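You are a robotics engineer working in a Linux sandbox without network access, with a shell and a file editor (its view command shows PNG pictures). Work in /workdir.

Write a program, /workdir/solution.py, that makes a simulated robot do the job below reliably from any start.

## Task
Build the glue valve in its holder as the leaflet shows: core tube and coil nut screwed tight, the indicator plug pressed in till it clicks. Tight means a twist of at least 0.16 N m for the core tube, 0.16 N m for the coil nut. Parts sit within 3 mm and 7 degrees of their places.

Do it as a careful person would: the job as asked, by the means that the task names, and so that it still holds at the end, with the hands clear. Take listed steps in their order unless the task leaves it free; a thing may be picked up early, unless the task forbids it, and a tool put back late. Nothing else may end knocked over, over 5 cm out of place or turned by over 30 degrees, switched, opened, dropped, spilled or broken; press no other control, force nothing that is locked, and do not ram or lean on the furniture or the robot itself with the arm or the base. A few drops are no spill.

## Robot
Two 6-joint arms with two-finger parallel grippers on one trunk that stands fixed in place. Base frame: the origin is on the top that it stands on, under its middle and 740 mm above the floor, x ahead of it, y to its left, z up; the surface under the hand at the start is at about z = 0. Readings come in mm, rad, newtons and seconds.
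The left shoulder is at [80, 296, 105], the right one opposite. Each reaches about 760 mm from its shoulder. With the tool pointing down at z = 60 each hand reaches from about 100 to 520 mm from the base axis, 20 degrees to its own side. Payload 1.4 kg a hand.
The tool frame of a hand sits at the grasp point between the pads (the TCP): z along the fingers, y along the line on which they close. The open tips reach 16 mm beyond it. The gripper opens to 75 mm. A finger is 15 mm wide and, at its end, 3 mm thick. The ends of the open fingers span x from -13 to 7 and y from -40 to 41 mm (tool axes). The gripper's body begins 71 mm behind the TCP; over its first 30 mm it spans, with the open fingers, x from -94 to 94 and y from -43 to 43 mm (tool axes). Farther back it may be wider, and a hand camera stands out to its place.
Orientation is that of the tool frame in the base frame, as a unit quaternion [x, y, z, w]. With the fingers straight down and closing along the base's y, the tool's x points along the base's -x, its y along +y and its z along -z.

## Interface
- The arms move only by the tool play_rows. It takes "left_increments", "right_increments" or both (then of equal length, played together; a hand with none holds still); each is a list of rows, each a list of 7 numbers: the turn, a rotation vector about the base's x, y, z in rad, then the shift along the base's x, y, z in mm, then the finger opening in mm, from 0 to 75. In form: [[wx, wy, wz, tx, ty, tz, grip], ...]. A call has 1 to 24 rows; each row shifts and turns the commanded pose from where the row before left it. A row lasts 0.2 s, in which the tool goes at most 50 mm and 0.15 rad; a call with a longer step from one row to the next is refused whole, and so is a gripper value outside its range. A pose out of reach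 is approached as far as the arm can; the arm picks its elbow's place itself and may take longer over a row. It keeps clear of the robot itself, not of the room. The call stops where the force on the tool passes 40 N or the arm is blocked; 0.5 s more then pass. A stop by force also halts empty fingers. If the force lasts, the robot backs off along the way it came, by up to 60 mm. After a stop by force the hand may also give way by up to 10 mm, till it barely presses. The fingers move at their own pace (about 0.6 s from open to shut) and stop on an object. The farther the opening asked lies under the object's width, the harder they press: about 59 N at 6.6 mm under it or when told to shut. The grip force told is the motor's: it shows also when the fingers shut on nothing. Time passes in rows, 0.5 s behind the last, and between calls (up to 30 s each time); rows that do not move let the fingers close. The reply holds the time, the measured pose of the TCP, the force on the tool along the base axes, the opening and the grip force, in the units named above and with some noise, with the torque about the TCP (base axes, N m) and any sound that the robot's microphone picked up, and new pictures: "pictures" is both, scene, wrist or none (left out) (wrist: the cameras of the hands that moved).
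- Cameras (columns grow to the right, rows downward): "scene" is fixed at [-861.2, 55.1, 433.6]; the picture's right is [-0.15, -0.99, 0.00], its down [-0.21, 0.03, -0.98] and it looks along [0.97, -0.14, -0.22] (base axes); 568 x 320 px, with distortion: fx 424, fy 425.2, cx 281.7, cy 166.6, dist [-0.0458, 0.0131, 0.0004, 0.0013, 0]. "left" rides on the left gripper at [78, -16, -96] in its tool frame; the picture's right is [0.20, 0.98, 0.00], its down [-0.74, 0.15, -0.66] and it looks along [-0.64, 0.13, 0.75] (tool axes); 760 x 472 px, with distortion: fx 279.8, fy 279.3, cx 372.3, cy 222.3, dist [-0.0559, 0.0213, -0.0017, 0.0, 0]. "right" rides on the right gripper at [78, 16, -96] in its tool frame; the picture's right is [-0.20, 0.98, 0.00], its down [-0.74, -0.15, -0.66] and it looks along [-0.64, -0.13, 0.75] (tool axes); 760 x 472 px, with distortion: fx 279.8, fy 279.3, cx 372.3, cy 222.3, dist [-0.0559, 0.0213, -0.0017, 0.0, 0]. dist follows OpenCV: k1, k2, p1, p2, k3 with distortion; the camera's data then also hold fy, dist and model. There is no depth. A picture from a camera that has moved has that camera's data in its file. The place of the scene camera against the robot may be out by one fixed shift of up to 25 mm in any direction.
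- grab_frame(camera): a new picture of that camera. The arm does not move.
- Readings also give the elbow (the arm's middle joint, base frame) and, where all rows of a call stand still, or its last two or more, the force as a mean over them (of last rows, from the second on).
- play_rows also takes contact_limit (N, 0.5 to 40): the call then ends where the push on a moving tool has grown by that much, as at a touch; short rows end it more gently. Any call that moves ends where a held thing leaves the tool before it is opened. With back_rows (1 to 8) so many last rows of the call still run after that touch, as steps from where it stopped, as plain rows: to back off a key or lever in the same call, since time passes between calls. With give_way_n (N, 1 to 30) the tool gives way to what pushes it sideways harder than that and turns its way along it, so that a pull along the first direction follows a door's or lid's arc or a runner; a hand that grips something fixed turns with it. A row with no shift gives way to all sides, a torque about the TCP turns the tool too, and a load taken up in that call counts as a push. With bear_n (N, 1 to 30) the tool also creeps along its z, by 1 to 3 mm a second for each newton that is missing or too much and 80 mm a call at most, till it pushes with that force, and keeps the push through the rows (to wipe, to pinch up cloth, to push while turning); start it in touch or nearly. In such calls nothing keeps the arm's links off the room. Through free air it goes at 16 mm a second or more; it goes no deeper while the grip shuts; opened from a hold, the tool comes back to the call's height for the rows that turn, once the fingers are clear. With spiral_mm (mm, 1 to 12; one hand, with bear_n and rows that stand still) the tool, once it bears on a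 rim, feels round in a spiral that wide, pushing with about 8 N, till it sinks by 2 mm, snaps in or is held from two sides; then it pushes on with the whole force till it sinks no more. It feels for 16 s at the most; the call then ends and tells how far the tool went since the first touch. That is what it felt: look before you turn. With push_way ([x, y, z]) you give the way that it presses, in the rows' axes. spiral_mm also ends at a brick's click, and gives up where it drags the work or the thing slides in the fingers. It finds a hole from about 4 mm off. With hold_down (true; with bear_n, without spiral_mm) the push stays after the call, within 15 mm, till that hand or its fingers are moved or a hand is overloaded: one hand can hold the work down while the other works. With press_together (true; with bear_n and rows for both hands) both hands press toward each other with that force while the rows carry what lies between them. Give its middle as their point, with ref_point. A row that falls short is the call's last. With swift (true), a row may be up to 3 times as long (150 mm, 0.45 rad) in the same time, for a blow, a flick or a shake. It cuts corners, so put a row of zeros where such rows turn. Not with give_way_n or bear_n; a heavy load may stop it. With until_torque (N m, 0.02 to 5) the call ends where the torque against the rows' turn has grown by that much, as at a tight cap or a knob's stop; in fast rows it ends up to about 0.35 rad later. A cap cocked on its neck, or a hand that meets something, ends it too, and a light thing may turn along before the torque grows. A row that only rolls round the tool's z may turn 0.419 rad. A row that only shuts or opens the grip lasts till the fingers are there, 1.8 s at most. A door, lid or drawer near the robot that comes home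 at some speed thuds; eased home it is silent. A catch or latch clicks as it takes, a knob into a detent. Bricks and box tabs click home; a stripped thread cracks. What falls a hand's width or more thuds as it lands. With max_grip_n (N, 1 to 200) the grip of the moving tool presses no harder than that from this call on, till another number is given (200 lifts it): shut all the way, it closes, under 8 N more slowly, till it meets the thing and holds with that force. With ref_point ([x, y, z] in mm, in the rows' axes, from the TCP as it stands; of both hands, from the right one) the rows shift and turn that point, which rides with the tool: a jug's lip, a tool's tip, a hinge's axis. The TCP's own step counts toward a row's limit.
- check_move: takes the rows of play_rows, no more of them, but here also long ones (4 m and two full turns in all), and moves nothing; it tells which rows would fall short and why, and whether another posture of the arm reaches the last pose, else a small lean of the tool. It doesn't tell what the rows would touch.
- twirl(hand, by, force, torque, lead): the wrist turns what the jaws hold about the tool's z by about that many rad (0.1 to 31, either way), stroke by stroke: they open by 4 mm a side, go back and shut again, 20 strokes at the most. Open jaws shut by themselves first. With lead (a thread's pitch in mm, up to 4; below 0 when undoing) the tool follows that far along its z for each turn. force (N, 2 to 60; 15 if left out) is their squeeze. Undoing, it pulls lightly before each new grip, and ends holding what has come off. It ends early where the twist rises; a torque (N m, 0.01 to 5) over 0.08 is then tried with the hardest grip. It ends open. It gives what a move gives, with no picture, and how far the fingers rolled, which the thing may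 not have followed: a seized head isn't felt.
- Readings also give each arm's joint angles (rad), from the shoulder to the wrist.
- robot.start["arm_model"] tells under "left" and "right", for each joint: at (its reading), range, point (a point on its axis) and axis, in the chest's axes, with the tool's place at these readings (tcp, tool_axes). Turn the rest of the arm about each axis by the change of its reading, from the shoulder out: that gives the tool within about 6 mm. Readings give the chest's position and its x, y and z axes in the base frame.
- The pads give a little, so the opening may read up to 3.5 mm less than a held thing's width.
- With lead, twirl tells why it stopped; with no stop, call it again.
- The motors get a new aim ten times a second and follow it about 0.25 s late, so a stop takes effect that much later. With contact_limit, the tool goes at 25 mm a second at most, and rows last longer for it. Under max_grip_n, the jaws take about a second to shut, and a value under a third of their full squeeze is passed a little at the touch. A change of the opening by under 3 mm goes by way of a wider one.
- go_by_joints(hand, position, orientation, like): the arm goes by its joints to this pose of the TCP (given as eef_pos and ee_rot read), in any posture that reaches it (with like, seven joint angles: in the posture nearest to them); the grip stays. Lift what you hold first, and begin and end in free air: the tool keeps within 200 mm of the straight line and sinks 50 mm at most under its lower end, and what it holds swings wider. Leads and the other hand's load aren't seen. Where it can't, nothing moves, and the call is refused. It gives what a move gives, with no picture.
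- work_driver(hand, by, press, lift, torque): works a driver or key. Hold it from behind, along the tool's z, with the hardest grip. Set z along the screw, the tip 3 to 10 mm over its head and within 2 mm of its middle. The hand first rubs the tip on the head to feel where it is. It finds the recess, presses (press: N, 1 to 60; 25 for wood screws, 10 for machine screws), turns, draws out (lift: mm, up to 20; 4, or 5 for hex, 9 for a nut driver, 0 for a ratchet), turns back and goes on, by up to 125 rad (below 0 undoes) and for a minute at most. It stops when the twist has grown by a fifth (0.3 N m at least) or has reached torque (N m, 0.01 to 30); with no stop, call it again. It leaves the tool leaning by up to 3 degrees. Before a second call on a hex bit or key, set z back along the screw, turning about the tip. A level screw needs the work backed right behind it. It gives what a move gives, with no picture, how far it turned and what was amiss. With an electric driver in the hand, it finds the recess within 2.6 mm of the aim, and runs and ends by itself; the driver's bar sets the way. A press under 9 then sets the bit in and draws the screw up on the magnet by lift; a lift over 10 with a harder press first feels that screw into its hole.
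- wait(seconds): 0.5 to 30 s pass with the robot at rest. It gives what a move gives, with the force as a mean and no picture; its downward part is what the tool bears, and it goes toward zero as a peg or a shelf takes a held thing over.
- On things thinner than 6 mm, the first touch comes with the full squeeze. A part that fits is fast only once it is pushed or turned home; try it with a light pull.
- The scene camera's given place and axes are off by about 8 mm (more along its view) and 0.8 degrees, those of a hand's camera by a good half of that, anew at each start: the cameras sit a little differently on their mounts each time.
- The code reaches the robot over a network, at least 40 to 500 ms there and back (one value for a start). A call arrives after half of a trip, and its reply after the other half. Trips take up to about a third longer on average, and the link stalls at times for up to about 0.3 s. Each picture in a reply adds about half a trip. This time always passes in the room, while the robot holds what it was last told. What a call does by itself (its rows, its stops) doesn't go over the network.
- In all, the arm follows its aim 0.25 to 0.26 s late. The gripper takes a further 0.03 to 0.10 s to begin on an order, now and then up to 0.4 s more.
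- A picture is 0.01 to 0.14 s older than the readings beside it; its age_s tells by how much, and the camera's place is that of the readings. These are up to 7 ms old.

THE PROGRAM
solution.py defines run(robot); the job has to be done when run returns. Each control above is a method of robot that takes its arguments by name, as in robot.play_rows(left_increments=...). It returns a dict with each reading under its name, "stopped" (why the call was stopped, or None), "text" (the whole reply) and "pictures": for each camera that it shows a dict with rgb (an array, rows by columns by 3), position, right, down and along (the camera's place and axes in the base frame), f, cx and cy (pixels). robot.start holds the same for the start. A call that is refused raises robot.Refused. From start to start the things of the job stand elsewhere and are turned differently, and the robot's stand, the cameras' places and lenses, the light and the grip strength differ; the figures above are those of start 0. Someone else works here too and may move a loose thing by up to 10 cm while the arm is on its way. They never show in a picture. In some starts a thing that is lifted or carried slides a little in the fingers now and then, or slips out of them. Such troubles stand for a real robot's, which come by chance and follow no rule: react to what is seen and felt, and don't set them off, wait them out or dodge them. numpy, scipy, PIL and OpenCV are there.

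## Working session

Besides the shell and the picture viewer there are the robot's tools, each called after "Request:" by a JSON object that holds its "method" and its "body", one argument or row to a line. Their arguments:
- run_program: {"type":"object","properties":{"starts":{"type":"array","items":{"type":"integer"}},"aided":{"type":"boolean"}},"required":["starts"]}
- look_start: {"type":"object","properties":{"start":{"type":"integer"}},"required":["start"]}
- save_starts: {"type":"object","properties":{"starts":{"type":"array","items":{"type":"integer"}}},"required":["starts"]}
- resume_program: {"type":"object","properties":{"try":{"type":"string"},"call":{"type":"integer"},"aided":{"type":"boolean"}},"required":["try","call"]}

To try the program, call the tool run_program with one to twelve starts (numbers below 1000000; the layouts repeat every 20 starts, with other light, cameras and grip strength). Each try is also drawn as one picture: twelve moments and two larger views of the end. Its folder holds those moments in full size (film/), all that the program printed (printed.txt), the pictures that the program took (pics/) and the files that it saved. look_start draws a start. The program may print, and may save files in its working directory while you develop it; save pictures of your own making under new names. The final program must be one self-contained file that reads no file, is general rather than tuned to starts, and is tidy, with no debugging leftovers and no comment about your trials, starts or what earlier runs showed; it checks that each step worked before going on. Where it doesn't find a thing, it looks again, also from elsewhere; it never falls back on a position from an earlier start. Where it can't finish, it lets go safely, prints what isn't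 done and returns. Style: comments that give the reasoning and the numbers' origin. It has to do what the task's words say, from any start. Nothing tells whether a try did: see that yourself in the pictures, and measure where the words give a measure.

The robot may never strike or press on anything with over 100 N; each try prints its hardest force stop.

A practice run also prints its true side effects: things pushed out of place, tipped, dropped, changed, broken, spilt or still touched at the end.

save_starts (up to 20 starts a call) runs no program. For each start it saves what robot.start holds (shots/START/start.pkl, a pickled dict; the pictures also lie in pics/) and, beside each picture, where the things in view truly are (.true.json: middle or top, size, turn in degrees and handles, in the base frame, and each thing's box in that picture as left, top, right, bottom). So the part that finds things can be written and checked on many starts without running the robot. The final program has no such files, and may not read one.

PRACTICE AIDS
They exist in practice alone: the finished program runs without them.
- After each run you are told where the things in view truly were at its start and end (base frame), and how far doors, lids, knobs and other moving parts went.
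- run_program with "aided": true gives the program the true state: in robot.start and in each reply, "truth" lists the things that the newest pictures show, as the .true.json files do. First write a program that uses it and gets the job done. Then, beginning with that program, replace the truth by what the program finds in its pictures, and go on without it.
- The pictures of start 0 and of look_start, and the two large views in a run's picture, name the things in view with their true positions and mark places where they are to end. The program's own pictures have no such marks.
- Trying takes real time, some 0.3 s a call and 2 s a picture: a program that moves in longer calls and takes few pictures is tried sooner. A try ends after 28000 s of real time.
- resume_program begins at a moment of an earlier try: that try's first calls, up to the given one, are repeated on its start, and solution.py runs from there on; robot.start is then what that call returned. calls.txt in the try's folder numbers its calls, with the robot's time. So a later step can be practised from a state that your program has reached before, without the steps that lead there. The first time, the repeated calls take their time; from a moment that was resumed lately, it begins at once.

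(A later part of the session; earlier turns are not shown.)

```bash
cd /workdir && cat src/k_plan.py src/l_handle.py
```

```text
# ---------------------------------------------------------------- where parts go, and how to hold them

class Step:
    """How a part goes in: its nose (a height on it) enters at the mouth (a point) of its mate.

    Depths count down from there. clear: it passes over what is built so far. gates: it has to be
    lined up. lead: the hand has to bring it this far. enough: seen this deep, it is past any catch
    (or on its thread). seat: it ends. grips: (height of the pads on it, its width there, directions,
    how poor a hold that is). yaws: its allowed turns against the mate, if it is not round.
    """

    def __init__(self, mate, mouth, nose, depths, grips, yaws=None, squeeze=30, gates=(0,)):
        self.mate, self.mouth, self.nose = mate, mouth, nose
        self.clear, self.lead, self.enough, self.seat = depths
        self.grips, self.yaws, self.squeeze, self.gates = grips, yaws, squeeze, gates


ANY = range(0, 360, 10)
STEPS = {
    'body': Step('holder', (0, 0, 35.8), 0, (-7, 10, 8, 10), [(20, 36, (0, 180), 0), (33.5, 19.7, ANY, 3)], yaws=(0,)),
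    'nozzle': Step('body', (0, 0, 35.3), 20.8, (-28, 3.5, 24, 26.5), [(33.2, 12.9, ANY, 0), (25.5, 12.9, ANY, 2), (13, 7.2, ANY, 4)]),
    'needle': Step('body', (0, 0, 35.3), 14.8, (-22, 6, 6, 8.5), [(30, 12.6, ANY, 0), (20, 12.6, ANY, 3)]),
    'spring': Step('needle', (0, 0, 48), 0, (-8, 6, 4.5, 8), [(15.3, 12, ANY, 0), (8, 12, ANY, 3)], squeeze=15),
    'tube': Step('body', (0, 0, 35.7), 0, (-42, 6.5, 4.5, 9.7), [(28, 18, ANY, 0)], gates=(-24, 0)),
    'coil': Step('tube', (0, 0, 50), 0, (-22, 36, 33, 36), [(20, 35.8, ANY, 0), (34.5, 35.8, ANY, 4)], yaws=(180,)),
    'nut': Step('tube', (0, 0, 65), 0, (-7, 6, 4, 14), [(11, 26.2, ANY, 0), (7, 26.2, ANY, 3)]),
    'plug': Step('coil', (32.8, 0, 26), 0, (-17, 8, 5.5, 7.6), [(22, 17.8, (0, 180), 0), (27, 21.6, (90, 270), 3)], yaws=(0, 180)),
}


def place_of(world, name, depth, yaw=0):
    """A part's pose on its way into the valve."""
    step = STEPS[name]
    mouth = apply(world.at(step.mate), step.mouth)
    facing = heading(world.at('coil' if name == 'plug' else 'holder')[:, 0])
    return pose(mouth - (depth + step.nose) * Z) @ turn(Z, facing + yaw)


def depth_of(world, name):
    return place_of(world, name, 0)[2, 3] - world.at(name)[2, 3]


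def at_valve(world, name):
    """Whether a part is on, in or over its place."""
    return norm((world.last_seen(name) - place_of(world, name, 0))[:2, 3]) < 15


def lifted(T, heights):
    """Poses (..., 4, 4) raised by each of some heights: (..., n, 4, 4)."""
    return pose(np.outer(heights, Z)) @ T[..., None, :, :]


@functools.lru_cache
def grasps_of(name):
    """All ways to hold a part with the pads parallel to its axis, as a table.

    `tool` is the tool's pose in the part's frame. Grasps of one `kind` differ only by a turn
    about that axis. A thin part that lies is held by the very ends of the pads.
    """
    rows = []
    for height, width, directions, poor in STEPS[name].grips:
        for lean, back in itertools.product(np.arange(-150, 151, 7.5), (0, 2, 3.5) if width < 14 else (0, 2)):
            if not back or 40 < abs(lean) < 140:
                tools = pose(height * Z) @ turn(Z, directions) @ turn(Y, 180 - lean) @ pose(-PAD - back * Z)
                free = gap_to([(MODELS[name], np.eye(4))], moved_balls(tools, hand_balls(width + 2))) > .5
                kind = len(rows)
                rows += [(tool, width, d, kind, poor + back / 2) for tool, d in zip(tools[free], np.array(directions)[free])]
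    return np.rec.array(rows, [('tool', float, (4, 4)), ('width', float), ('direction', float), ('kind', int), ('poor', float)])


Move = collections.namedtuple('Move', 'cost arm grasp spot')       # spot None: into the valve


class Planner:
    """Chooses arms and grasps for a part. `spent` (mm and degrees) is taken off the safety margins."""

    def __init__(self, world, name, spent=0):
        self.world, self.name, self.step, self.grasps, self.spent = world, name, STEPS[name], grasps_of(name), spent
        self.things = world.placed(but=[name])

    def cost(self, arm, poses, openings):
        """How poorly an arm can run through each row of tool poses; infinite if it can't."""
        q = arm.angles(poses)
        slack = np.minimum(arm.links.slack(q), np.nan_to_num(q[..., 2]) / DEG - 30).min(1)
        ok = (slack + self.spent > 3.5) & (abs(np.diff(q, axis=1)).max((1, 2)) < 1)
        cost = np.full(len(poses), np.inf)
        if ok.any():
            balls = moved_balls(poses[ok], hand_balls(np.broadcast_to(openings, ok.shape)[ok, None]))
            tips, rest = balls[:, :, FINGERTIP], np.concatenate([balls[:, :, ~FINGERTIP], link_balls(arm, q[ok])[:, :, 3:]], 2)
            gap, floor = gap_to(self.things, tips).min(1), height_of(tips).min(1)
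            wide = np.minimum(gap_to(self.things, rest), height_of(rest)).min(1)
            reach = norm(poses[ok, 0, :2, 3] - arm.links.base[:2])
            posture = (q[ok, 0, 4] / DEG / 60) ** 2 + (q[ok, 0, 5] / DEG / 100) ** 2 + (np.maximum(reach - 400, 0) / 100) ** 2
            with np.errstate(divide='ignore'):
                tight = [4, 1.5, 1, 10] / np.maximum(np.c_[slack[ok] - 3, gap - 1, floor - .7, wide - 5] + self.spent, 0)
            cost[ok] = posture + tight.sum(1)
        return cost

    def on_bench(self, arm, T, among=True):
        """The cost of each grasp for taking the part from a pose, or for leaving it there."""
        tools = T @ self.grasps.tool
        ok = among & (abs(tools[:, 2, 1]) < .08) & (tools[:, 2, 2] < -.5)       # pads upright, hand from above
        cost = np.full(len(tools), np.inf)
        if ok.any():
            cost[ok] = self.cost(arm, lifted(tools[ok], (0, 14, 30)), self.grasps.width[ok] + 12)
        return cost + self.grasps.poor + 6 * (1 + tools[:, 2, 2])

    def in_valve(self, arm, tools, widths):
        """The cost of leading the part in with these tool poses (in the frame of its place)."""
        low = place_of(self.world, self.name, self.step.lead) @ tools
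        ok = low[:, 2, 2] < -.3
        cost = np.full(len(tools), np.inf)
        cost[ok] = self.cost(arm, lifted(low[ok], np.linspace(0, self.step.lead - self.step.clear, 3)),
                             np.broadcast_to(widths, ok.shape)[ok] + 6)
        # A camera that looks from above tells best how far the part is off to the side.
        sight = low[:, :3, :3] @ unit(PAD - arm.belief.value[arm.name, 'camera'][:3, 3])
        return cost + 4 * (1 - sight[:, 2] ** 2) + 2 * (1 + low[:, 2, 2])

    def to_valve(self, arm):
        """The cost of each grasp at the valve, with the part turned as suits it best."""
        costs = np.min([self.in_valve(arm, turn(Z, yaw) @ self.grasps.tool, self.grasps.width) for yaw in self.step.yaws or (0,)], 0)
        for kind in () if self.step.yaws else np.unique(self.grasps.kind):
            costs[self.grasps.kind == kind] = costs[self.grasps.kind == kind].min()
        return costs

    def best_yaw(self, arm):
        """How to turn the part in the valve, as it sits in the hand now."""
        yaws = np.array(self.step.yaws or range(0, 360, 5))
        costs = self.in_valve(arm, turn(Z, yaws) @ inv(self.world.belief.value[self.name]), arm.opening)
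        return yaws[costs.argmin()] if np.isfinite(costs.min()) else None

    def strokes(self, height, width):
        """The arm, and tool poses in the part's frame, that turn it farthest clockwise in one go.

        With the hand upright the wrist's roll does that; far from the shoulder the hand has to lean.
        """
        place, options = place_of(self.world, self.name, self.step.seat), []
        for arm, lean in itertools.product(self.world.arms.values(), np.arange(-45, 46, 7.5)):
            tools = pose(height * Z) @ turn(Z, range(720, 0, -6)) @ turn(Y, 180 - lean) @ pose(-PAD)
            fine = np.tile(self.cost(arm, lifted(place @ tools[:60], (0, 10)), width + 14) < 6, 2)
            smooth = abs(np.diff(arm.angles(place @ tools), axis=0)).max(1) < .25
            runs = np.split(np.arange(120), np.flatnonzero(~(fine[:-1] & fine[1:] & smooth)) + 1)
            run = max(runs, key=len)
            options.append((len(run) - abs(lean) / 4, arm, tools[run]))
        _, arm, tools = max(options, key=lambda option: option[0] - 99 * (len(option[2]) < 8))
        if len(tools) < 8:
            raise Trouble('neither hand has room to turn the %s' % self.name)
        return arm, tools

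    def plan(self, avoid=()):
        """The next move: into the valve, or first to a spot on the bench from where that goes well."""
        self.world.respin(self.name, Z)
        T, arms = self.world.at(self.name), list(self.world.arms.values())
        here = np.array([self.on_bench(arm, T) for arm in arms])
        for move in avoid:                          # what has failed is tried again only if nothing else is left
            here[arms.index(move.arm), norm((self.grasps.tool - move.grasp.tool)[:, :3, :3]).max(1) < .4] += 3
        there = np.array([self.to_valve(arm) for arm in arms])

        def best(costs, extra, spot):
            a, k = np.unravel_index(costs.argmin(), costs.shape)
            return Move(costs[a, k] + extra, arms[a], self.grasps[k], spot)

        moves = [best(here + there, 0, None)]
        if moves[0].cost > there.min() + 9 or np.isinf(there.min()):
            tilts = (-90,) if self.name in ('nozzle', 'needle') else (0,) if T[2, 2] > -.7 else (-90, 90)
            for spot in self.spots(turn(Y, tilts)):
                onward = min((self.on_bench(arm, spot, c < there.min() + 4) + c).min() for arm, c in zip(arms, there))
                if np.isinf(onward) and T[2, 2] > -.7 and len(moves) + np.isfinite(moves[0].cost) > 1:
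                    continue
                leave = np.array([self.on_bench(arm, spot, c < here.min() + 4) for arm, c in zip(arms, here)])
                move = best(here + leave, 0, spot)
                moves += [move._replace(cost=3 + move.cost / 3 + min(onward, 60 - 20 * spot[2, 2]))] * int(np.isfinite(move.cost))
        move = min(moves, key=lambda move: move.cost)
        if np.isinf(move.cost):
            raise Trouble('neither hand can take the %s where it is' % self.name)
        return move

    def spots(self, turns):
        """Poses for the part on free bench before the robot, in one of these stances."""
        chance = np.random.default_rng(1)
        spots = chance.uniform((190, -330), (430, 330), (1500, 2))
        bare = (self.world.wood_at(spots[:, None] + np.mgrid[-40:41:10, -40:41:10].reshape(2, -1).T) > -.3).all(1)
        free = gap_to(self.things, np.insert(spots, 2, [[10], [0]], 1)[:, None], 100) > 60
        return [resting(self.name, turn(Z, chance.uniform(0, 360)) @ chance.choice(turns), spot) for spot in spots[bare & free][:250]]

    def spot_for(self, arm):
        """Where to leave the part as the hand holds it now: at rest if that can be, else as it is turned."""
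        self.world.respin(self.name, -arm.T[:3, 2])
        held, ways = self.world.belief.value[self.name], ways_to_rest(self.name)
        for R in [*ways[:2][::-1 if self.name == 'nozzle' else 1], *ways[2:], pose(R=self.world.at(self.name)[:3, :3])]:
            spots = np.array(self.spots([R]))
            costs = self.cost(arm, lifted(spots @ inv(held), (1, 14, 30)), arm.opening + 9)
            if np.isfinite(costs.min()):
                return spots[costs.argmin()]
        raise Trouble('no place to put the %s down' % self.name)


# ---------------------------------------------------------------- taking and leaving parts

class Hands(Rig):
    def other(self, arm):
        return next(other for other in self.world.arms.values() if other is not arm)

    @staticmethod
    def stance(arm, inward, reach, height, pitch):
        """A posture with the tool in the arm's own plane; `inward` and `pitch` in degrees."""
        swivel = turn(Z, -inward * np.sign(arm.links.base[1]))
        return arm.angles(pose((*arm.links.base[:2], height)) @ swivel @ pose(reach * X) @ turn(Y, 180 - pitch))

    def park(self, arm):
        home = self.stance(arm, -10, 180, 160, 3)
        if norm(arm.q - home) > .1:
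            self.travel(arm, home)

    def raised(self, arm, q, mm):
        """A posture with the tool higher by leaning the shoulder back, and no other joint moved."""
        return q - np.multiply.outer(mm, [0, 1, 0, 0, 0, 0]) / -arm.links.jacobian(q)[2, 1]

    def sink(self, arm, mm):
        """Lower (or raise) the tool with the shoulder alone: the other joints stick, so it does not stray."""
        self.follow(arm, self.raised(arm, arm.q, -np.linspace(0, mm, int(abs(mm)) + 2)[1:]))

    def above(self, arm, T, mm):
        """A tool pose higher up: straight, or on the shoulder's arc where the wrist is at its end."""
        straight = pose(mm * Z) @ T
        return straight if arm.links.slack(arm.angles(straight)) > 2 else arm.tool(self.raised(arm, arm.angles(T), mm))

    def lift(self, arm, mm):
        """Go up; a held part that is in the valve comes out of it all the way."""
        held = self.held_by(arm)
        if held and at_valve(self.world, held):
            mm = max(mm, depth_of(self.world, held) - STEPS[held].clear + 3)
        self.line(arm, self.above(arm, arm.T, mm), 4)

    def overhead(self, arm, T):
        """A posture over a tool pose, with the hand and its load clear of any loose part."""
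        q = arm.angles(self.above(arm, T, 30))
        return self.raised(arm, q, max(0, 76 - self.room(arm, q[None])[0, 1]))

    def viewpoint(self, arm, points, distances, across=None):
        """A free posture from which the camera shows these points, from the side of `across` if given."""
        target, eye = points.mean(0), self.world.belief.value[arm.name, 'camera'][:3, 3]
        sights = (turn(Z, range(0, 360, 15))[:, None] @ turn(Y, range(110, 180, 12))).reshape(-1, 1, 1, 4, 4)
        # The target stands 22 degrees off the tool's axis: in the picture, and clear of the fingers.
        poses = pose(target) @ sights @ pose(np.outer(distances, -Z))[:, None] @ turn(Z, range(0, 360, 20)) @ turn(Y, 22) @ pose(-eye)
        q = arm.angles(poses.reshape(-1, 4, 4))
        q = q[(arm.links.slack(q) > 5) & (q[:, 2] > 25 * DEG)]
        eyes = arm.tool(q)[:, :3] @ np.r_[eye, 1]
        merit = -norm(eyes - target) / 150 - (q[:, 4] ** 2 + q[:, 5] ** 2) / 10
        if across is not None:
            merit += 2 * norm(np.cross(unit(target - eyes), unit(across))) + abs(np.cross(unit(target - eyes), unit(across))[:, 2])
        other = self.other(arm)
        hiding, found = self.world.placed() + [(hand_model(round(other.opening)), other.T)], []
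        order = np.argsort(-merit)
        for some in np.array_split(order, len(order) // 100 + 1) if len(order) else ():
            for k in some[(self.room(arm, q[some]) > [35, 76]).all(1)][:30]:
                sight = points - eyes[k]
                found.append((merit[k] + 4 * np.mean(first_hit(hiding, eyes[k], unit(sight)) > norm(sight) - 1), k))
            if len(found) > 100:
                break
        return q[max(found)[1]] if found else None

    def lookout(self, points, across=None):
        """A picture of some points by the nearer hand that is free and can see them, or None."""
        for arm in sorted(self.world.arms.values(), key=lambda arm: norm(arm.links.base - points.mean(0))):
            with contextlib.suppress(Trouble):
                self.park(self.other(arm))
                view = self.viewpoint(arm, points, (190, 240, 310), across)
                if view is not None:
                    self.fingers(arm, 75)
                    self.travel(arm, view)
                    return self.look(arm)

    def find(self, name, near, within, shots=()):
        """Look for a thing, from ever new places, till two pictures agree on it."""
        world, shots, checks = self.world, list(shots), 0
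        spots = near + np.mgrid[-1:1:11j, -1:1:11j].T.reshape(-1, 2) * within
        spots = np.insert(spots[(norm(spots - near) <= within) & (spots[:, 0] > 100)], 2, 10, 1)
        spots = spots[gap_to(world.placed(but=MODELS.keys() - {'leaflet'}), np.insert(spots, 3, 0, 1)[:, None]) > 20]
        order = norm(spots[:, :2] - near) / within
        for _ in range(16):
            finder = Finder(world, name, shots, near, within)
            sighting = finder.best()
            if sighting and sighting.views > 1 and (sighting.usual or checks):
                return finder.accept(sighting)
            if sighting and (checks := checks + 1) % 3:
                points = apply(sighting.T, part_points(name)[:, :3])
                shot = self.lookout(points, points.mean(0) - shots[-1].eye)
            else:
                # Next is the spot that pictures have shown least, the nearer ones first.
                seen = sum((label_at(finder.paints[shot], shot.pixels(spots[None]))[0] != HIDDEN) * (250 / norm(spots - shot.eye)) ** 2 for shot in shots)
                k = (seen + order).argmin()
                order[k] += 2
                shot = self.lookout(spots[k] + 25 * np.array([X, -X, Y, -Y]))
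            shots += [shot] * bool(shot)
        raise Trouble('the %s is not to be found' % name)

    def expect(self, arm, name, least=.35):
        """Look whether a part, and any other loose thing in view, is where it should be."""
        world, shot = self.world, self.look(arm)
        fit = shot.seen.get(name)
        missing = [other for other in LOOSE if other != name and other in world.carrier and world.is_gone(shot, other)]
        for other in missing:
            world.lose(other)
        if missing or fit is None or fit.quality < least or fit.surprise > 5:
            raise Trouble('the %s is not seen where it was' % (missing + [name])[0])

    def reach(self, arm, goal, look):
        """Bring the open fingers down to the pose goal(), with a look() at each stage."""
        self.travel(arm, self.overhead(arm, goal()))
        look(.35)
        self.line(arm, self.above(arm, goal(), 30))
        self.settle(arm, self.above(arm, goal(), 30), PAD, 2.5, 3, 6)
        self.line(arm, self.above(arm, goal(), 14), 5)
        look(.3)
        self.settle(arm, self.above(arm, goal(), 14), PAD, 1.2, 1.5, 4)
        self.line(arm, pose(2 * Z) @ goal(), 4)
        self.settle(arm, goal(), PAD, .7, 1.5, .7)
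        look(.22)
        self.settle(arm, goal(), PAD, .7, 1.5, .7)

    def take(self, name, move):
        world, arm, grasp = self.world, move.arm, move.grasp
        self.park(self.other(arm))
        self.fingers(arm, grasp.width + 12)
        middle = carry(-world.at(name)[:3, :3] @ middle_of(name)[0])
        world.belief.loosen(name, middle @ spread((2, 2, 0), (0, 0, 6.1)) @ middle.T)     # it may have been nudged
        self.reach(arm, lambda: world.at(name) @ grasp.tool, lambda least: self.expect(arm, name, least))
        self.fingers(arm, 0, STEPS[name].squeeze)
        if not -4 < arm.opening - grasp.width < 2:
            raise Trouble('the fingers closed to %.0f mm on the %s' % (arm.opening, name))
        world.grasped(name, arm)
        self.look(arm)
        self.lift(arm, 30)
        self.expect(arm, name, .3)

    def let_go(self, arm, name):
        """Open the fingers a little and lift them clear."""
        self.play(arm, [arm.q])
        self.world.attach(name, None)
        self.fingers(arm, arm.opening + 9)
        self.lift(arm, 24)

    def put_down(self, name, arm, spot):
        world = self.world
        goal = lambda height: pose(height * Z) @ spot @ inv(world.belief.value[name])
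        self.travel(arm, self.overhead(arm, goal(0)))
        self.line(arm, goal(12))
        self.look(arm)
        self.settle(arm, goal(8), PAD, 3, 1, 4)
        self.line(arm, goal(-1), 3)
        self.look(arm)
        self.let_go(arm, name)
        world.belief.loosen(name, spread((2, 2, 1), 2))
        self.look(arm)
```

```bash
cd /workdir && cat src/m_build.py src/n_task.py
```

```text
# ---------------------------------------------------------------- putting parts into the valve

# Where a part is tried in turn (mm): a miss is mostly the picture's, and under a millimetre.
TRIES = [(0, 0, 0), (0, 0, 0), *apply(pose(), [(.8, 0, 0), (-.8, 0, 0), (0, .8, 0), (0, -.8, 0)]),
         (1.1, 1.1, 0), (-1.1, -1.1, 0), (1.1, -1.1, 0), (-1.1, 1.1, 0)]
SPECK = np.mgrid[-3:4, -3:4, 0:1].T.reshape(-1, 3)      # points of a level square, 6 mm wide
TIGHT = .16         # N m
# Height of the pads and width of the knurled ring, and the twist to aim for. The nut's twist goes
# through the tube: were it the greater, the tube would turn on and take the coil along.
THREADED = {'tube': (10.5, 30, .45), 'nut': (11, 26.2, .25)}


class Builder(Hands):
    def __init__(self, robot):
        super().__init__(robot)
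        self.fixed = set()          # parts that are on their thread or have clicked: pulling them would lift the valve

    def depth(self, name):
        return depth_of(self.world, name)

    def yaw(self, name):
        return heading(self.world.at(name)[:, 0]) - heading(place_of(self.world, name, 0)[:, 0])

    def is_in(self, name, depth=None, degrees=4):
        """Whether a part stands in the valve deep enough, upright and turned as the leaflet shows."""
        T, step = self.world.at(name), STEPS[name]
        turned = min(abs((self.yaw(name) - yaw + 180) % 360 - 180) for yaw in step.yaws) if step.yaws else 0
        return (norm((T - place_of(self.world, name, 0))[:2, 3]) < 3 and self.depth(name) > (depth or step.enough)
                and angle_between(T[:3, 2], Z) < 6 and turned < degrees)

    def goal(self, name, depth, yaw):
        """The tool's pose that has the held part at this depth."""
        return place_of(self.world, name, depth, yaw) @ inv(self.world.belief.value[name])

    def doubt(self, name):
        """How well it is known (mm) where a part's nose is, sideways from its mate."""
        (T, G), (mate, H) = self.world.frame(name), self.world.frame(STEPS[name].mate)
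        nose = apply(T, STEPS[name].nose * Z)
        return np.sqrt(self.world.belief.cov((carry(nose - T[:3, 3]) @ G - carry(nose - mate[:3, 3]) @ H)[:2]).trace())

    def witnesses(self, arm, name):
        """The arms whose cameras see a held part and its mate; the free one goes to look from the side."""
        world, step, other = self.world, STEPS[name], self.other(arm)
        points = np.vstack([apply(world.at(thing), part_points(thing)[:, :3]) for thing in (name, step.mate)])
        points = points[norm(points - apply(world.at(step.mate), step.mouth)) < 45]
        view = self.viewpoint(other, points, (200, 240, 290, 340), points.mean(0) - arm.camera_frame()[0][:3, 3])
        with contextlib.suppress(Trouble):
            if view is not None:
                self.travel(other, view)
                self.look(other)
                return [arm, other]
        return [arm]

    def hover(self, arm, name, place, eyes, ease=1):
        """Hold the part so that 3 mm of the shoulder's swing alone bring the tool to place()."""
        nose = apply(self.world.belief.value[name], STEPS[name].nose * Z)
        over = lambda: arm.tool(self.raised(arm, arm.angles(place()), 3.))
        if arm.T[2, 3] - over()[2, 3] > 9:
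            self.settle(arm, pose((arm.T[2, 3] - place()[2, 3]) * Z) @ place(), nose, 1, 1.5, 3)
            self.line(arm, pose(3 * Z) @ over(), 4)
        for _ in range(3):
            self.realign(arm)
            self.settle(arm, over(), nose, .35 * ease, 1.2, 1.2)
            for eye in eyes:
                self.look(eye)
            if self.settle(arm, over(), nose, .5 * ease, 1.5, 1.5, tries=0):
                break

    def offer(self, arm, name, place, eyes):
        """Line a part up and lower it. Aimed 8 mm deep, it presses on a rim with a few newtons."""
        self.hover(arm, name, place, eyes)
        self.sink(arm, (arm.T - place())[2, 3] + 8)

    def offer_corner(self, arm, attempt, eyes):
        """The body fits its pocket to about 0.3 mm and a degree, which is closer than a picture tells.

        Tilted by 5 degrees both ways it dips one corner in by 3 mm. It is slid against the two walls
        there and turned to and fro till it drops. The corners away from the inlet come first.
        """
        def tilted(corner, depth, slide):
            T = place_of(self.world, 'body', depth) @ pose(slide * corner) @ turn(np.cross(Z, corner), 5)
            return T @ inv(self.world.belief.value['body'])

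        slack = lambda corner: min(arm.links.slack(arm.angles(tilted(corner, -6, -2))), 4)
        corners = sorted((-X - Y, -X + Y, X - Y, X + Y), key=slack, reverse=True)
        corner = corners[attempt % max(sum(slack(corner) > 1 for corner in corners), 1)]
        self.line(arm, tilted(corner, -7, -2), 4)
        self.hover(arm, 'body', lambda: tilted(corner, -3, -2), eyes, 2)
        dip = self.raised(arm, arm.q, -np.linspace(0, -1 - self.depth('body'), 5)[1:])
        slide = arm.angles(np.array([tilted(corner, -1 + k / 6, k - 2) for k in range(1, 7)]))
        press = self.raised(arm, slide[-1], -np.arange(1., 9))
        sweep = press[-1] + np.outer(3.5 * np.sin(np.arange(1, 21) * np.pi / 10), [0, 0, 0, 0, 0, DEG])
        self.follow(arm, np.vstack([dip, slide, press, sweep]))

    def insert(self, name, arm):
        """Carry the held part over the valve and lead it in."""
        world, step = self.world, STEPS[name]
        yaw = Planner(world, name, spent=2.5).best_yaw(arm)
        if yaw is None:
            raise Trouble('the %s does not sit in the fingers as planned' % name)
        self.travel(arm, arm.angles(self.goal(name, step.clear - 3, yaw)))
        world.may_have_turned(name, 3)
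        self.expect(arm, name, .3)
        eyes = [arm]
        for gate in step.gates:
            for k, aside in enumerate(TRIES):
                if len(eyes) == 1 and (k == 1 or not k and self.doubt(name) > .6):
                    eyes = self.witnesses(arm, name)
                if name == 'body':
                    self.offer_corner(arm, k, eyes)
                else:
                    self.offer(arm, name, lambda: pose(aside) @ self.goal(name, gate, yaw), eyes)
                self.look(arm)
                # A nozzle that is held low stops on the fingertips at once; its shank is in, so it is let go.
                if self.depth(name) > gate + min(2.5, step.lead / 2.3) or name == 'nozzle' and k > 2:
                    break
                self.sink(arm, gate - (7 if name == 'body' else 4) - self.depth(name))
            else:
                raise Trouble('the %s does not go in' % name)
        if self.depth(name) < step.lead - 1 or name == 'body':
            self.line(arm, self.goal(name, step.lead + 1, yaw), 3)
            self.look(arm)

    def press(self, name, arm):
        """Push with growing force till the snap is heard; from 16 N on the valve would tip in its holder."""
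        for force in (4, 5, 7, 9, 11):
            if not self.snapped:
                self.play(arm, [arm.aim] * 8, bear_n=force, push_way=[0, 0, -1])
        self.realign(arm)
        if not self.snapped:
            raise Trouble('it does not click')
        self.fixed.add(name)

    def shows_in_valve(self, name, shot, yaw):
        """Look for a part at all depths of its way in, and set it down at the one that fits best."""
        world, step, fits = self.world, STEPS[name], []
        mate, G = world.frame(step.mate)
        wobble = 2 if name in ('needle', 'spring') else 1

        def expect(depth):
            T = place_of(world, name, depth, yaw)
            world.set_down(name, T, spread((.4, .4, 1.2), (wobble, wobble, 3)), carry(T[:3, 3] - mate[:3, 3]) @ G)

        deepest = 8 if name == 'nozzle' else step.seat          # from 13 mm on, the collar hides the nozzle
        for depth in np.arange(deepest, max(deepest - 28, -3), -2.5):
            expect(depth)
            fit = world.fit(shot, name)
            fits.append((fit.quality * (fit.count >= 20) - fit.surprise / 30, depth, fit))
        merit, depth, fit = max(fits, key=lambda one: one[0])
        expect(depth)
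        if name == 'nozzle':
            merit *= np.mean(label_at(shot.paints, shot.pixels(apply(fit.T, SPECK + 32 * Z)[None])) == BRASS) > .6
        if merit > .3:
            world.absorb(shot, name, fit)
        return merit > .3

    def nozzle_is_down(self):
        """Seen from above, the empty bore is blue: log(blue / red) is 1.4 or more over the wood's. With brass in it, under 0.6."""
        bore = apply(self.world.at('body'), SPECK + 28 * Z)
        if not (shot := self.lookout(bore)):
            return False
        pixels = shot.pixels(apply(self.world.at('body'), SPECK + 31 * Z)[None])
        red, blue, _ = np.median(sample(tints(shot.rgb), pixels)[0], axis=0) - shot.arm.wood
        if blue - red < .9:
            self.world.set_down('nozzle', place_of(self.world, 'nozzle', STEPS['nozzle'].seat), spread(.5, 1))
        return blue - red < .9

    def inspect(self, name, shot=None):
        """Whether a part that left the hand is in the valve: by the picture at hand, else by new ones.

        The picture at hand is from above and tells the depth poorly, so it can only confirm.
        """
        last, place = self.world.lost[name], place_of(self.world, name, STEPS[name].lead)
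        points = apply(place, part_points(name)[:, :3])
        points = points[points[:, 2] > np.median(points[:, 2])]
        for k in range(bool(not shot), 2 if name == 'nozzle' else 3):
            if k:
                shot = self.lookout(points, points.mean(0) - shot.eye if shot else X + Y)
            if shot and self.shows_in_valve(name, shot, heading(last[:, 0]) - heading(place[:, 0])) and (k or self.is_in(name)):
                return True
            self.world.set_down(name, last, spread(1, 1))
            self.world.lose(name)
        return name == 'nozzle' and self.nozzle_is_down()

    def twist(self, arm, name, again=False):
        """The torque against a clockwise turn about a part's axis, with the joints' friction in it."""
        if again:
            self.play(arm, [arm.aim])
        lever = (arm.T[:3, 3] - self.world.at(name)[:3, 3]) / 1000
        return (self.reply[arm.name + '_moment'] + np.cross(lever, self.reply[arm.name + '_force']))[2]

    def stroke(self, arm, name, poses):
        """Turn the hand through these poses, and tell the twist after every third (18 degrees)."""
        for k in range(1, len(poses) - 2, 3):
            self.follow(arm, arm.angles(poses[k:k + 3]))
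            yield self.twist(arm, name)

    def screw(self, name, height, width, aim):
        """Turn a part down its thread, stroke by stroke, till it is tight.

        The joints' friction shows in the twist, so each reading is taken against those of the
        earlier strokes at the same angle, the first of them made with open fingers. They scatter by
        0.03 N m, so a high one is read three times. It is also tight if the pads slip above the limit.
        """
        world = self.world
        arm, tools = Planner(world, name).strokes(height, width)
        axis = inv(world.at('holder')) @ place_of(world, name, 0)
        poses = lambda up: world.at('holder') @ axis @ pose((up - self.depth(name)) * Z) @ tools
        tight = lambda: twists[-1] > aim or min(twists[-5:]) > TIGHT + .02
        self.park(self.other(arm))
        self.fingers(arm, width + 16)
        self.reach(arm, lambda: poses(0)[0], lambda _: self.look(arm))
        free, twists = [list(self.stroke(arm, name, poses(-1)))], [0]
        while not tight():
            if len(twists) > 200:                   # ten turns; either thread has less than seven
                raise Trouble('it does not get tight')
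            self.follow(arm, arm.angles(poses(1)[::-1]))
            self.realign(arm)
            self.look(arm)
            self.settle(arm, poses(0)[0], PAD, .8, 1.5, 1.5)
            self.fingers(arm, 0, 45)
            if abs(arm.opening - width) > 4:
                raise Trouble('the fingers do not find it')
            self.fixed.add(name)
            readings = []
            for reading, usual in zip(self.stroke(arm, name, poses(-1)), np.median(free, axis=0)):
                readings.append(reading)
                if reading - usual > TIGHT:
                    reading = np.mean([reading] + [self.twist(arm, name, again=True) for _ in range(2)])
                twists.append(reading - usual)
                if tight():
                    break
            free.append(readings)
            self.play(arm, [arm.q])
            self.fingers(arm, width + 16)
            world.belief.value[name] = pose(-len(readings) / 20 * Z) @ world.at(name)      # about 1 mm a turn
            world.belief.loosen(name, spread((.1, .1, .5), .3))
        print('The %s is tight: %.2f N m.' % (name, max(twists[-5:])))
        self.lift(arm, 30)
        self.look(arm)


# ---------------------------------------------------------------- the job

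class Job(Builder):
    def survey(self):
        """Look round with both hands; find the holder, which also tells the arms' errors, and then the rest."""
        world = self.world
        for arm in world.arms.values():
            self.park(arm)
        for arm in world.arms.values():
            pictures = []
            for inward, far in (-10, 0), (25, 0), (60, 0), (60, 1), (25, 1), (-10, 1):
                self.travel(arm, self.stance(arm, inward, *((250, 235, 22) if far else (190, 165, 3))))
                pictures.append(self.picture(arm))
                world.shots.append(Shot(pictures[-1], arm))
            world.learn_camera(arm, pictures)
            self.park(arm)
        self.find('holder', np.array([350, 0]), 450, world.shots)
        world.set_down('leaflet', find_leaflet(world), spread(1, 1))
        for name in LOOSE:
            world.lost[name] = world.at('holder')
            sighting = (finder := Finder(world, name, world.shots, world.at('holder')[:2, 3], 450)).best()
            if sighting and sighting.views > 1 and sighting.usual:
                finder.accept(sighting)
        for name in list(world.lost):
            self.find_anywhere(name, world.at('rack') if name in IN_RACK else None, world.shots)

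    def find_anywhere(self, name, likely, shots):
        """Look first within 150 mm of a likely place, if there is one."""
        with contextlib.suppress(Trouble):
            if likely is not None:
                return self.find(name, likely[:2, 3], 150, shots)
        self.find(name, self.world.at('holder')[:2, 3], 450, shots)

    def catch_up(self, name):
        """Find again whatever has been moved or has fallen; the part in work may have landed in the valve."""
        world = self.world
        for thing in filter(world.lost.__contains__, LOOSE):
            if not (thing == name and at_valve(world, name) and self.inspect(name)):
                self.find_anywhere(thing, world.lost[thing], self.recent)

    def bring(self, name, failed):
        """Take a part and put it into the valve, or down where it can be taken better."""
        move = Planner(self.world, name).plan(failed)
        failed.append(move)
        self.take(name, move)
        if move.spot is not None:
            self.put_down(name, move.arm, move.spot)
            failed.clear()
            return
        self.snapped = False
        self.insert(name, move.arm)
        if name == 'plug':
            self.press(name, move.arm)
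        self.let_go(move.arm, name)
        self.world.lose(name)
        if not self.inspect(name, self.look(move.arm)):
            raise Trouble('the %s did not stay in the valve' % name)

    def recover(self):
        """Bring the hands up and empty after a trouble, with a held part left on the bench."""
        for arm in self.world.arms.values():
            held = self.held_by(arm)
            if not held and arm.grip < 5:
                self.fingers(arm, arm.opening + 12)
            gap, height = self.room(arm, arm.q[None])[0]
            if held or gap < 15 or height < 60:
                self.lift(arm, 25)
            if held:
                self.look(arm)
                self.put_down(held, arm, Planner(self.world, held).spot_for(arm))

    def assemble(self, name):
        world, step, failed, trouble = self.world, STEPS[name], [], None
        for built in PARTS[:PARTS.index(name)]:     # the valve has play in its holder
            if built in world.carrier:
                world.belief.loosen(built, spread(.15, .15))
        if name in ('nut', 'plug'):
            world.may_have_turned('coil', 3)
        for _ in range(12):
            try:
                if trouble:
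                    self.recover()
                    world.lose(name)
                    self.catch_up(name)
                    trouble = None
                if name in THREADED and (name in self.fixed or self.is_in(name)):
                    self.screw(name, *THREADED[name])
                    if self.depth(name) > step.seat - 2.5:
                        return
                    raise Trouble('it is tight before it is down')
                if name in self.fixed or name != 'plug' and self.is_in(name):
                    return
                self.bring(name, failed)
            except (Trouble, self.robot.Refused) as error:
                print(trouble := '%s: %s' % (name, error))
        raise Trouble('the %s is not in place' % name)

    def check(self):
        """Look at the finished valve from two sides."""
        world, outer, seen = self.world, ('body', 'coil', 'nut', 'plug'), set()
        for name in outer:
            world.belief.loosen(name, spread(1, 2))
        points = np.vstack([apply(world.at(name), part_points(name)[::4, :3]) for name in outer])
        for across in world.at('holder')[:3, :2].T:
            shot = self.lookout(points, across)
            seen |= {name for name, fit in shot.seen.items() if fit.quality > .3} if shot else set()
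        amiss = [name for name in outer if name not in seen or not self.is_in(name, STEPS[name].seat - 2.5, 7)]
        print('Not seen in place at the end: %s.' % ', '.join(amiss) if amiss else 'The valve is built.')


def run(robot):
    job, to_do = Job(robot), list(PARTS)
    try:
        job.survey()
        while to_do:
            job.assemble(to_do[0])
            to_do.pop(0)
        job.check()
    except (Trouble, robot.Refused) as trouble:
        print('Not done: %s (%s)' % (', '.join(to_do), trouble))
    with contextlib.suppress(Trouble, robot.Refused):
        job.recover()
        for arm in job.world.arms.values():
            job.park(arm)
```

```bash
cd /workdir && cat dev/log.py dev/common.py dev/e2.py dev/e3.py m.sh off.py | head -220; grep -n "spring\|\*\*\*" runs/035_start5/trace.txt | sed -n 1,80p | cut -c1-260
```

```text
import pickle, time, os, traceback, sys
np.set_printoptions(suppress=True,precision=2,linewidth=170); cv2.setNumThreads(1)
_tr=open('trace.txt','w',buffering=1); _print=print
def trace(*a): _print(*a,file=_tr)
def print(*a): _print('@%d'%(len(RB[0].log)-1+RB[0].base),*a); trace('***',*a)
RB=[None]
class Logged:
    def __init__(s,robot): RB[0]=s; s._r=robot; s.start=robot.start; s.Refused=robot.Refused; s.log=[dict(call='start',args={},rep=robot.start,h=None,tag=None)]; s.t0=time.time(); s.c0=time.process_time(); s.truth={}; s.base=0
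    def __getattr__(s,k):
        def f(**a):
            assert len(s.log)<LIMIT[0],'call limit'; rep=getattr(s._r,k)(**a); lite=dict(rep)
            lite['pictures']={h:{**p,'rgb':cv2.imencode('.jpg',p['rgb'],[1,97,cv2.IMWRITE_JPEG_SAMPLING_FACTOR,0x111111])[1]} for h,p in rep.get('pictures',{}).items()}
            s.log.append(dict(call=k,args=a,rep=lite,h=a.get('camera'),tag=TAG[0]))
            for t in rep.get('truth') or []: s.truth[SHORT.get(t['name'],t['name'])]=t
            if rep['stopped'] or 'short' in rep['text'] or 'hear' in rep['text']: print('!',k,rep['stopped'],[l[:160] for l in rep['text'].split('\n') if 'short' in l or 'hear' in l])
            return rep
        return f
    def save(s): pickle.dump(s.log,open('log.pkl','wb')); print('real',round(time.time()-s.t0),'cpu',round(time.process_time()-s.c0),'sim',s.log[-1]['rep']['time_s'])
TAG=['']; LIMIT=[2500]
SHORT={'valve body':'body','brass nozzle':'nozzle','armature needle':'needle','return spring':'spring','core tube':'tube','round coil':'coil','coil nut':'nut','indicator plug':'plug','valve parts block':'rack'}
MMD=np.array([1,1,1,DEG,DEG,DEG])
import sys
def truth_pose(t):
    n=SHORT.get(t['name'],t['name']); c=np.array(t['centre']); R=turn(Z,t['yaw']+180*(n=='coil')); off={'body':7.3,'coil':13.5}.get(n,0)
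    if t['tilt']>45: return pose(c)@R@turn(X,90)@pose((0,0,-t['size'][2]/2))
    return pose(c)@R@pose((-off,0,-t['size'][2]/2))
def draw(view,things,hiding=(),pad=14,size=400,text=None,gamma=.75,centre=None,mm=45):
    U=[view.outline(m,T,[t for j,t in enumerate(things) if j!=i]+list(hiding),3.5)[1] for i,(m,T) in enumerate(things)]
    c=view.pixels(centre).clip(-500,1500); r=int(mm*280/norm(centre-view.eye)); k=size/(2*r); lo=c.astype(int)-r
    M=np.array([[k,0,(.5-lo[0])*k-.5],[0,k,(.5-lo[1])*k-.5]])
    im=cv2.warpAffine(np.ascontiguousarray(view.rgb[:,:,::-1]),M,(size,size),flags=cv2.INTER_CUBIC); im=(255*(im/255.)**gamma).astype(np.uint8)
    for uu,c in zip(U,[(0,255,0),(255,0,255),(0,255,255),(255,255,0),(0,0,255)]*4):
        for p in (uu-lo+.5)*k-.5:
            if 0<=min(p) and max(p)<size: cv2.circle(im,(int(round(p[0]*4)),int(round(p[1]*4))),3,c,-1,cv2.LINE_AA,2)
    im=cv2.rotate(im,cv2.ROTATE_180)
    if text: cv2.putText(im,str(text),(3,15),0,.5,(0,0,0),3); cv2.putText(im,str(text),(3,15),0,.5,(255,255,255),1)
    return im
def now(g): return len(g.robot.log)-1+g.robot.base
def show(g,shot,name,text=''):
    W=g.world; n=now(g); os.makedirs('o',exist_ok=True)
    if name not in W.carrier:
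        trace(n,text,'(no %s)'%name)
        if name in W.lost: cv2.imwrite(f'o/{n:04d}.jpg',draw(shot,W.placed(),W.hiding(shot)[:2],centre=W.lost[name][:3,3],text=f'{n} {shot.arm.name[0]} lost {name} {text}'))
        return
    c=apply(W.at(name),corners_of(MODELS[name]).mean(0))
    cv2.imwrite(f'o/{n:04d}.jpg',draw(shot,W.placed(),W.hiding(shot)[:2],centre=c,text=f'{n} {shot.arm.name[0]} {name} {text}'))
    T,G=W.frame(name); st=STEPS.get(name); t=g.robot.truth.get(name); fresh=any(SHORT.get(x['name'])==name for x in g.reply.get('truth') or []); rel=''; mate=None
    if st:
        p=apply(T,st.nose*Z); M,GM=W.frame(st.mate); m=apply(M,st.mouth); d=(p-m)@W.at('holder')[:3,:3]
        if norm(d[:2])<40: mate=st.mate; rel=f'xy {d[:2]} depth {-d[2]:.1f} sd {np.sqrt(W.belief.cov((carry(p-T[:3,3])@G-carry(p-M[:3,3])@GM)[:3]).diagonal())}'
    trace(n,shot.arm.name[0],text,name,' '.join(f'{k[:3]}={v.quality:.2f}/{v.surprise:.1f}' for k,v in shot.seen.items() if k in(name,'holder',mate)),'|',rel,f'z {T[2,3]:.1f} tilt {angle_between(T[:3,2],Z):.1f}',*(('| true',[int(x) for x in t['centre']],'foot',int(t['foot_top_z'][0]),'tilt',t['tilt'],'yaw',int(t['yaw'])) if fresh else ()))
    g.robot.log[-1]['world']=(dict(W.belief.value),{k:v and v.name for k,v in W.carrier.items()},shot.T,shot.own_hand[1],text,name)
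_look=Rig.look
def look(g,arm,*a,**k):
    shot=_look(g,arm,*a,**k); f=sys._getframe(1)
    while f.f_code.co_name in('look','<lambda>','<listcomp>','<genexpr>'): f=f.f_back
    show(g,shot,TAG[0] or 'holder',f.f_code.co_name); return shot
Rig.look=look
def checkpoint(g,tag):
    n=now(g); W=g.world
    if not os.path.exists('shots.pkl'): pickle.dump([(x.arm.name,x.stance,dict(rgb=x.rgb,f=x.K[0,0],fy=x.K[1,1],cx=x.K[0,2],cy=x.K[1,2])) for x in W.shots],open('shots.pkl','wb'))
    pickle.dump((n,W.belief.value,W.belief.P,{k:v and v.name for k,v in W.carrier.items()},{h:{k:v for k,v in a.__dict__.items() if k not in('belief','links')} for h,a in W.arms.items()},{k:v for k,v in W.__dict__.items() if k not in('belief','arms','carrier','shots')}),open(f'ck_{tag}.pkl','wb'))
    trace('CHECKPOINT',tag,n)
def restore(R,path):
    d=os.path.dirname(path); n,value,P,car,arms,rest=pickle.load(open(path,'rb')); st=R.start; R.start=pickle.load(open(d+'/first.pkl','rb'))
    if hasattr(R,'log'): pickle.dump(R.start,open('first.pkl','wb'))
    g=Job(R); R.start=st; R.base=n; W=g.world; g.reply=st; g.fixed={x for x in('tube','nut','plug') if PARTS.index(x)<(PARTS+('check',)).index(path.split('ck_')[1][:-4])}
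    W.belief.value.update(value); W.belief.P=P; W.carrier={k:v and W.arms[v] for k,v in car.items()}; W.__dict__.update(rest)
    for h,(q,play),p in pickle.load(open(d+'/shots.pkl','rb')): a=W.arms[h]; a.q,a.play,a.opening=q,play,75; W.shots.append(Shot(p,a))
    for h,x in arms.items(): W.arms[h].__dict__.update(x)
    return g
_assemble=Job.assemble
def assemble(g,name):
    TAG[0]=name; checkpoint(g,name); _assemble(g,name); t=g.robot.truth.get(name)
    trace('*** ok',name,now(g),*((t['foot_top_z'][0],t['tilt']) if t else ()))
Job.assemble=assemble
_plan=Planner.plan
def plan(p,*a):
    m=_plan(p,*a); G=m.grasp.tool; T=p.world.at(p.name)
    (trace if m.spot is None else print)('plan',p.name,round(m.cost,1),m.arm.name,'lean',np.copysign(angle_between(G[:3,2],-Z),-G[2,0]).round(),'at',T[:3,3].round(),None if m.spot is None else m.spot[:3,3].round()); return m
Planner.plan=plan
_best=Finder.best
def best(f):
    b=_best(f); t=RB[0].truth.get(f.name); trace('find',f.name,len(f.shots),b and (round(b.merit,2),b.views,apply(b.T,f.middle).round(),b.T[2,2].round(1)),t and (t['centre'],t['tilt'])); return b
Finder.best=best
_lookout=Hands.lookout
def lookout(g,points,*a):
    sh=_lookout(g,points,*a); trace('lookout',points.mean(0).round(),sh and (sh.arm.name,sh.eye.round())); return sh
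Hands.lookout=lookout
_pulse=Rig.pulse
def pulse(g,arm,wanted):
    q,aim,kick=arm.q.copy(),arm.aim.copy(),arm.kick.copy(); _pulse(g,arm,wanted); g.robot.log[-1]['pulse']=(arm.name,q,aim,kick,wanted,arm.q.copy(),arm.aim.copy())
Rig.pulse=pulse
_play=Rig.play
def play(g,arm,aims,**k):
    q,aim=arm.q.copy(),arm.aim.copy(); r=_play(g,arm,aims,**k); g.robot.log[-1]['play']=(arm.name,q,aim,np.array(aims),arm.q.copy(),g.held_by(arm),sys._getframe(1).f_code.co_name); return r
Rig.play=play
_stroke=Builder.stroke
def stroke(g,arm,name,poses):
    R=[]
    try:
        for r in _stroke(g,arm,name,poses): R.append(r); yield r
    finally: trace('stroke',now(g),arm.name[0],np.round(R,2),arm.opening,g.reply[arm.name+'_grasp_force'])
Builder.stroke=stroke
_check=Job.check
def check(g):
    checkpoint(g,'check'); _check(g); trace('final',*[(n,round(g.depth(n),1),round((g.yaw(n)+90)%180-90,1)) for n in('body','coil','nut','plug')])
    print(*['%s %d/%d/%d'%(n[:3],t['foot_top_z'][0],t['tilt'],t['yaw']) for n in PARTS if (t:=g.robot.truth.get(n))])
Job.check=check
_run=run
def run(robot):
    R=Logged(robot); pickle.dump(R.start,open('first.pkl','wb'))
    try: _run(R)
    except Exception: print(traceback.format_exc()[-900:])
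    R.save()
def run(robot):
    R=Logged(robot); path,last=open('/workdir/dev/resume.txt').read().split()
    try:
        g=restore(R,path)
        for name in PARTS[PARTS.index(path.split('ck_')[1][:-4]):PARTS.index(last)+1]: g.assemble(name)
        if last=='plug': g.check()
    except Exception: print(traceback.format_exc()[-900:])
    R.save()
# m.sh RUNDIR n1 n2 ... (or a-b) -> v/a.png
cd /workdir; python3 - "$@" <<'P'
import sys,glob,os
from mont import mont
d=glob.glob('runs/'+sys.argv[1]+'*')[0]; have=sorted(int(f[:-4]) for f in os.listdir(d+'/o')); N=[]
for a in sys.argv[2:]:
    lo,hi=(a.split('-')*2)[:2]; N+=[n for n in have if int(lo)<=n<=int(hi)]
N=N or have; mont([f'{d}/o/{n:04d}.jpg' for n in N[:15]],min(5,len(N)),'v/a.png',360); print(N)
P
from rp import *
def world_from(path):
    d=os.path.dirname(path); n,value,P,car,arms,rest=pickle.load(open(path,'rb')); W=World(pickle.load(open(d+'/first.pkl','rb')))
    W.belief.value.update(value); W.belief.P=P; W.carrier={k:v and W.arms[v] for k,v in car.items()}; W.__dict__.update(rest)
    for h,x in arms.items(): W.arms[h].__dict__.update(x)
    for h,(q,play),p in pickle.load(open(d+'/shots.pkl','rb')): a=W.arms[h]; a.q,a.play,a.opening=q,play,75; W.shots.append(Shot(p,a))
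    for h,x in arms.items(): W.arms[h].__dict__.update(x)
    return W
def desc(m):
    G=m.grasp.tool
    return '%.1f %s lean %.0f h %.1f w %.0f'%(m.cost,m.arm.name[0],np.copysign(angle_between(G[:3,2],-Z),-G[2,0]),apply(G,PAD)[2],m.grasp.width)+('' if m.spot is None else ' -> %s z%.0f'%(m.spot[:2,3].round(),m.spot[2,2]))
4:find spring 12 (np.float64(1.5), np.int64(3), array([307., 271.,  33.]), np.float64(1.0)) ([305.0, 270.0, 33.0], 0)
23:*** ok body 79 26.0 0
43:*** ok nozzle 130 14.0 0
45:*** plan needle 13.8 right lean 90.0 at [ 323. -141.    6.] [ 298. -137.    6.]
67:*** ok needle 210 38.0 1
68:CHECKPOINT spring 210
69:plan spring 4.6 left lean -15.0 at [307. 272.  24.] None
70:214 l expect spring spr=0.91/0.7 |  z 24.0 tilt 0.0 | true [305, 270, 33] foot 24 tilt 0 yaw -100
71:217 l expect spring spr=0.73/0.6 |  z 24.0 tilt 0.0 | true [305, 270, 33] foot 24 tilt 0 yaw -100
72:221 l expect spring spr=0.57/0.4 |  z 24.0 tilt 0.0 | true [305, 270, 33] foot 24 tilt 0 yaw -100
73:223 l take spring spr=0.65/0.3 |  z 24.0 tilt 0.1 | true [305, 271, 33] foot 24 tilt 0 yaw -100
74:225 l expect spring spr=0.63/0.3 |  z 54.9 tilt 0.2 | true [306, 271, 64] foot 55 tilt 0 yaw -100
75:229 l expect spring hol=0.68/1.0 spr=0.67/0.2 nee=0.66/0.4 | xy [-0.62 -0.28] depth -12.7 sd [0.58 0.63 1.18] z 97.9 tilt 0.1 | true [324, 31, 107] foot 98 tilt 0 yaw 55
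76:236 l hover spring hol=0.68/1.2 spr=0.61/0.2 nee=0.61/0.2 | xy [ 0.9  -0.34] depth -3.4 sd [0.45 0.53 1.17] z 88.5 tilt 0.5 | true [324, 29, 98] foot 89 tilt 1 yaw 56
77:239 l hover spring hol=0.69/1.0 spr=0.66/0.2 nee=0.69/0.7 | xy [-0.    0.25] depth -3.3 sd [0.41 0.5  1.13] z 88.3 tilt 0.2 | true [324, 30, 98] foot 89 tilt 0 yaw 55
78:241 l insert spring hol=0.66/1.8 spr=0.68/1.2 nee=0.64/0.6 | xy [-1.63  1.86] depth 5.0 sd [0.78 0.66 2.16] z 80.1 tilt 5.1 | true [324, 30, 87] foot 78 tilt 2 yaw 55
79:243 l insert spring hol=0.58/0.9 nee=0.42/1.0 spr=0.66/0.2 | xy [-0.51  0.53] depth 5.1 sd [0.76 0.62 1.92] z 79.9 tilt 0.9 | true [323, 30, 88] foot 78 tilt 4 yaw 52
80:247 bring (no spring)
83:*** spring: the spring did not stay in the valve
86:find spring 1 None ([322.0, 29.0, 87.0], 4)
87:254 lookout (no spring)
89:find spring 2 None ([322.0, 29.0, 87.0], 4)
90:258 lookout (no spring)
92:find spring 3 None ([322.0, 29.0, 87.0], 4)
93:262 lookout (no spring)
95:find spring 4 None ([322.0, 29.0, 87.0], 4)
96:266 lookout (no spring)
98:find spring 5 None ([322.0, 29.0, 87.0], 4)
99:270 lookout (no spring)
101:find spring 6 None ([322.0, 29.0, 87.0], 4)
102:274 lookout (no spring)
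104:find spring 7 None ([322.0, 29.0, 87.0], 4)
105:278 lookout (no spring)
107:find spring 8 (np.float64(-0.07), np.int64(1), array([316., -16.,  14.]), np.float64(0.0)) ([322.0, 29.0, 87.0], 4)
108:284 lookout (no spring)
110:find spring 9 None ([322.0, 29.0, 87.0], 4)
111:290 lookout (no spring)
113:find spring 10 (np.float64(-0.11), np.int64(1), array([316., -20.,  14.]), np.float64(0.0)) ([322.0, 29.0, 87.0], 4)
114:296 lookout (no spring)
116:find spring 11 None ([322.0, 29.0, 87.0], 4)
117:302 lookout (no spring)
119:find spring 12 None ([322.0, 29.0, 87.0], 4)
120:308 lookout (no spring)
122:find spring 13 None ([322.0, 29.0, 87.0], 4)
123:314 lookout (no spring)
125:find spring 14 None ([322.0, 29.0, 87.0], 4)
126:320 lookout (no spring)
128:find spring 15 None ([322.0, 29.0, 87.0], 4)
129:324 lookout (no spring)
131:find spring 16 None ([322.0, 29.0, 87.0], 4)
132:330 lookout (no spring)
134:find spring 1 None ([322.0, 29.0, 87.0], 4)
135:334 lookout (no spring)
137:find spring 2 None ([322.0, 29.0, 87.0], 4)
138:338 lookout (no spring)
140:find spring 3 None ([322.0, 29.0, 87.0], 4)
141:344 lookout (no spring)
143:find spring 4 None ([322.0, 29.0, 87.0], 4)
144:350 lookout (no spring)
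146:find spring 5 None ([322.0, 29.0, 87.0], 4)
147:354 lookout (no spring)
149:find spring 6 None ([322.0, 29.0, 87.0], 4)
150:358 lookout (no spring)
152:find spring 7 None ([322.0, 29.0, 87.0], 4)
153:362 lookout (no spring)
155:find spring 8 (np.float64(0.04), np.int64(1), array([392., -48.,   6.]), np.float64(0.0)) ([322.0, 29.0, 87.0], 4)
156:368 lookout (no spring)
158:find spring 9 None ([322.0, 29.0, 87.0], 4)
159:372 lookout (no spring)
161:find spring 10 None ([322.0, 29.0, 87.0], 4)
162:378 lookout (no spring)
164:find spring 11 None ([322.0, 29.0, 87.0], 4)
165:384 lookout (no spring)
167:find spring 12 None ([322.0, 29.0, 87.0], 4)
168:390 lookout (no spring)
170:find spring 13 None ([322.0, 29.0, 87.0], 4)
171:396 lookout (no spring)
173:find spring 14 None ([322.0, 29.0, 87.0], 4)
174:400 lookout (no spring)
176:find spring 15 None ([322.0, 29.0, 87.0], 4)
```

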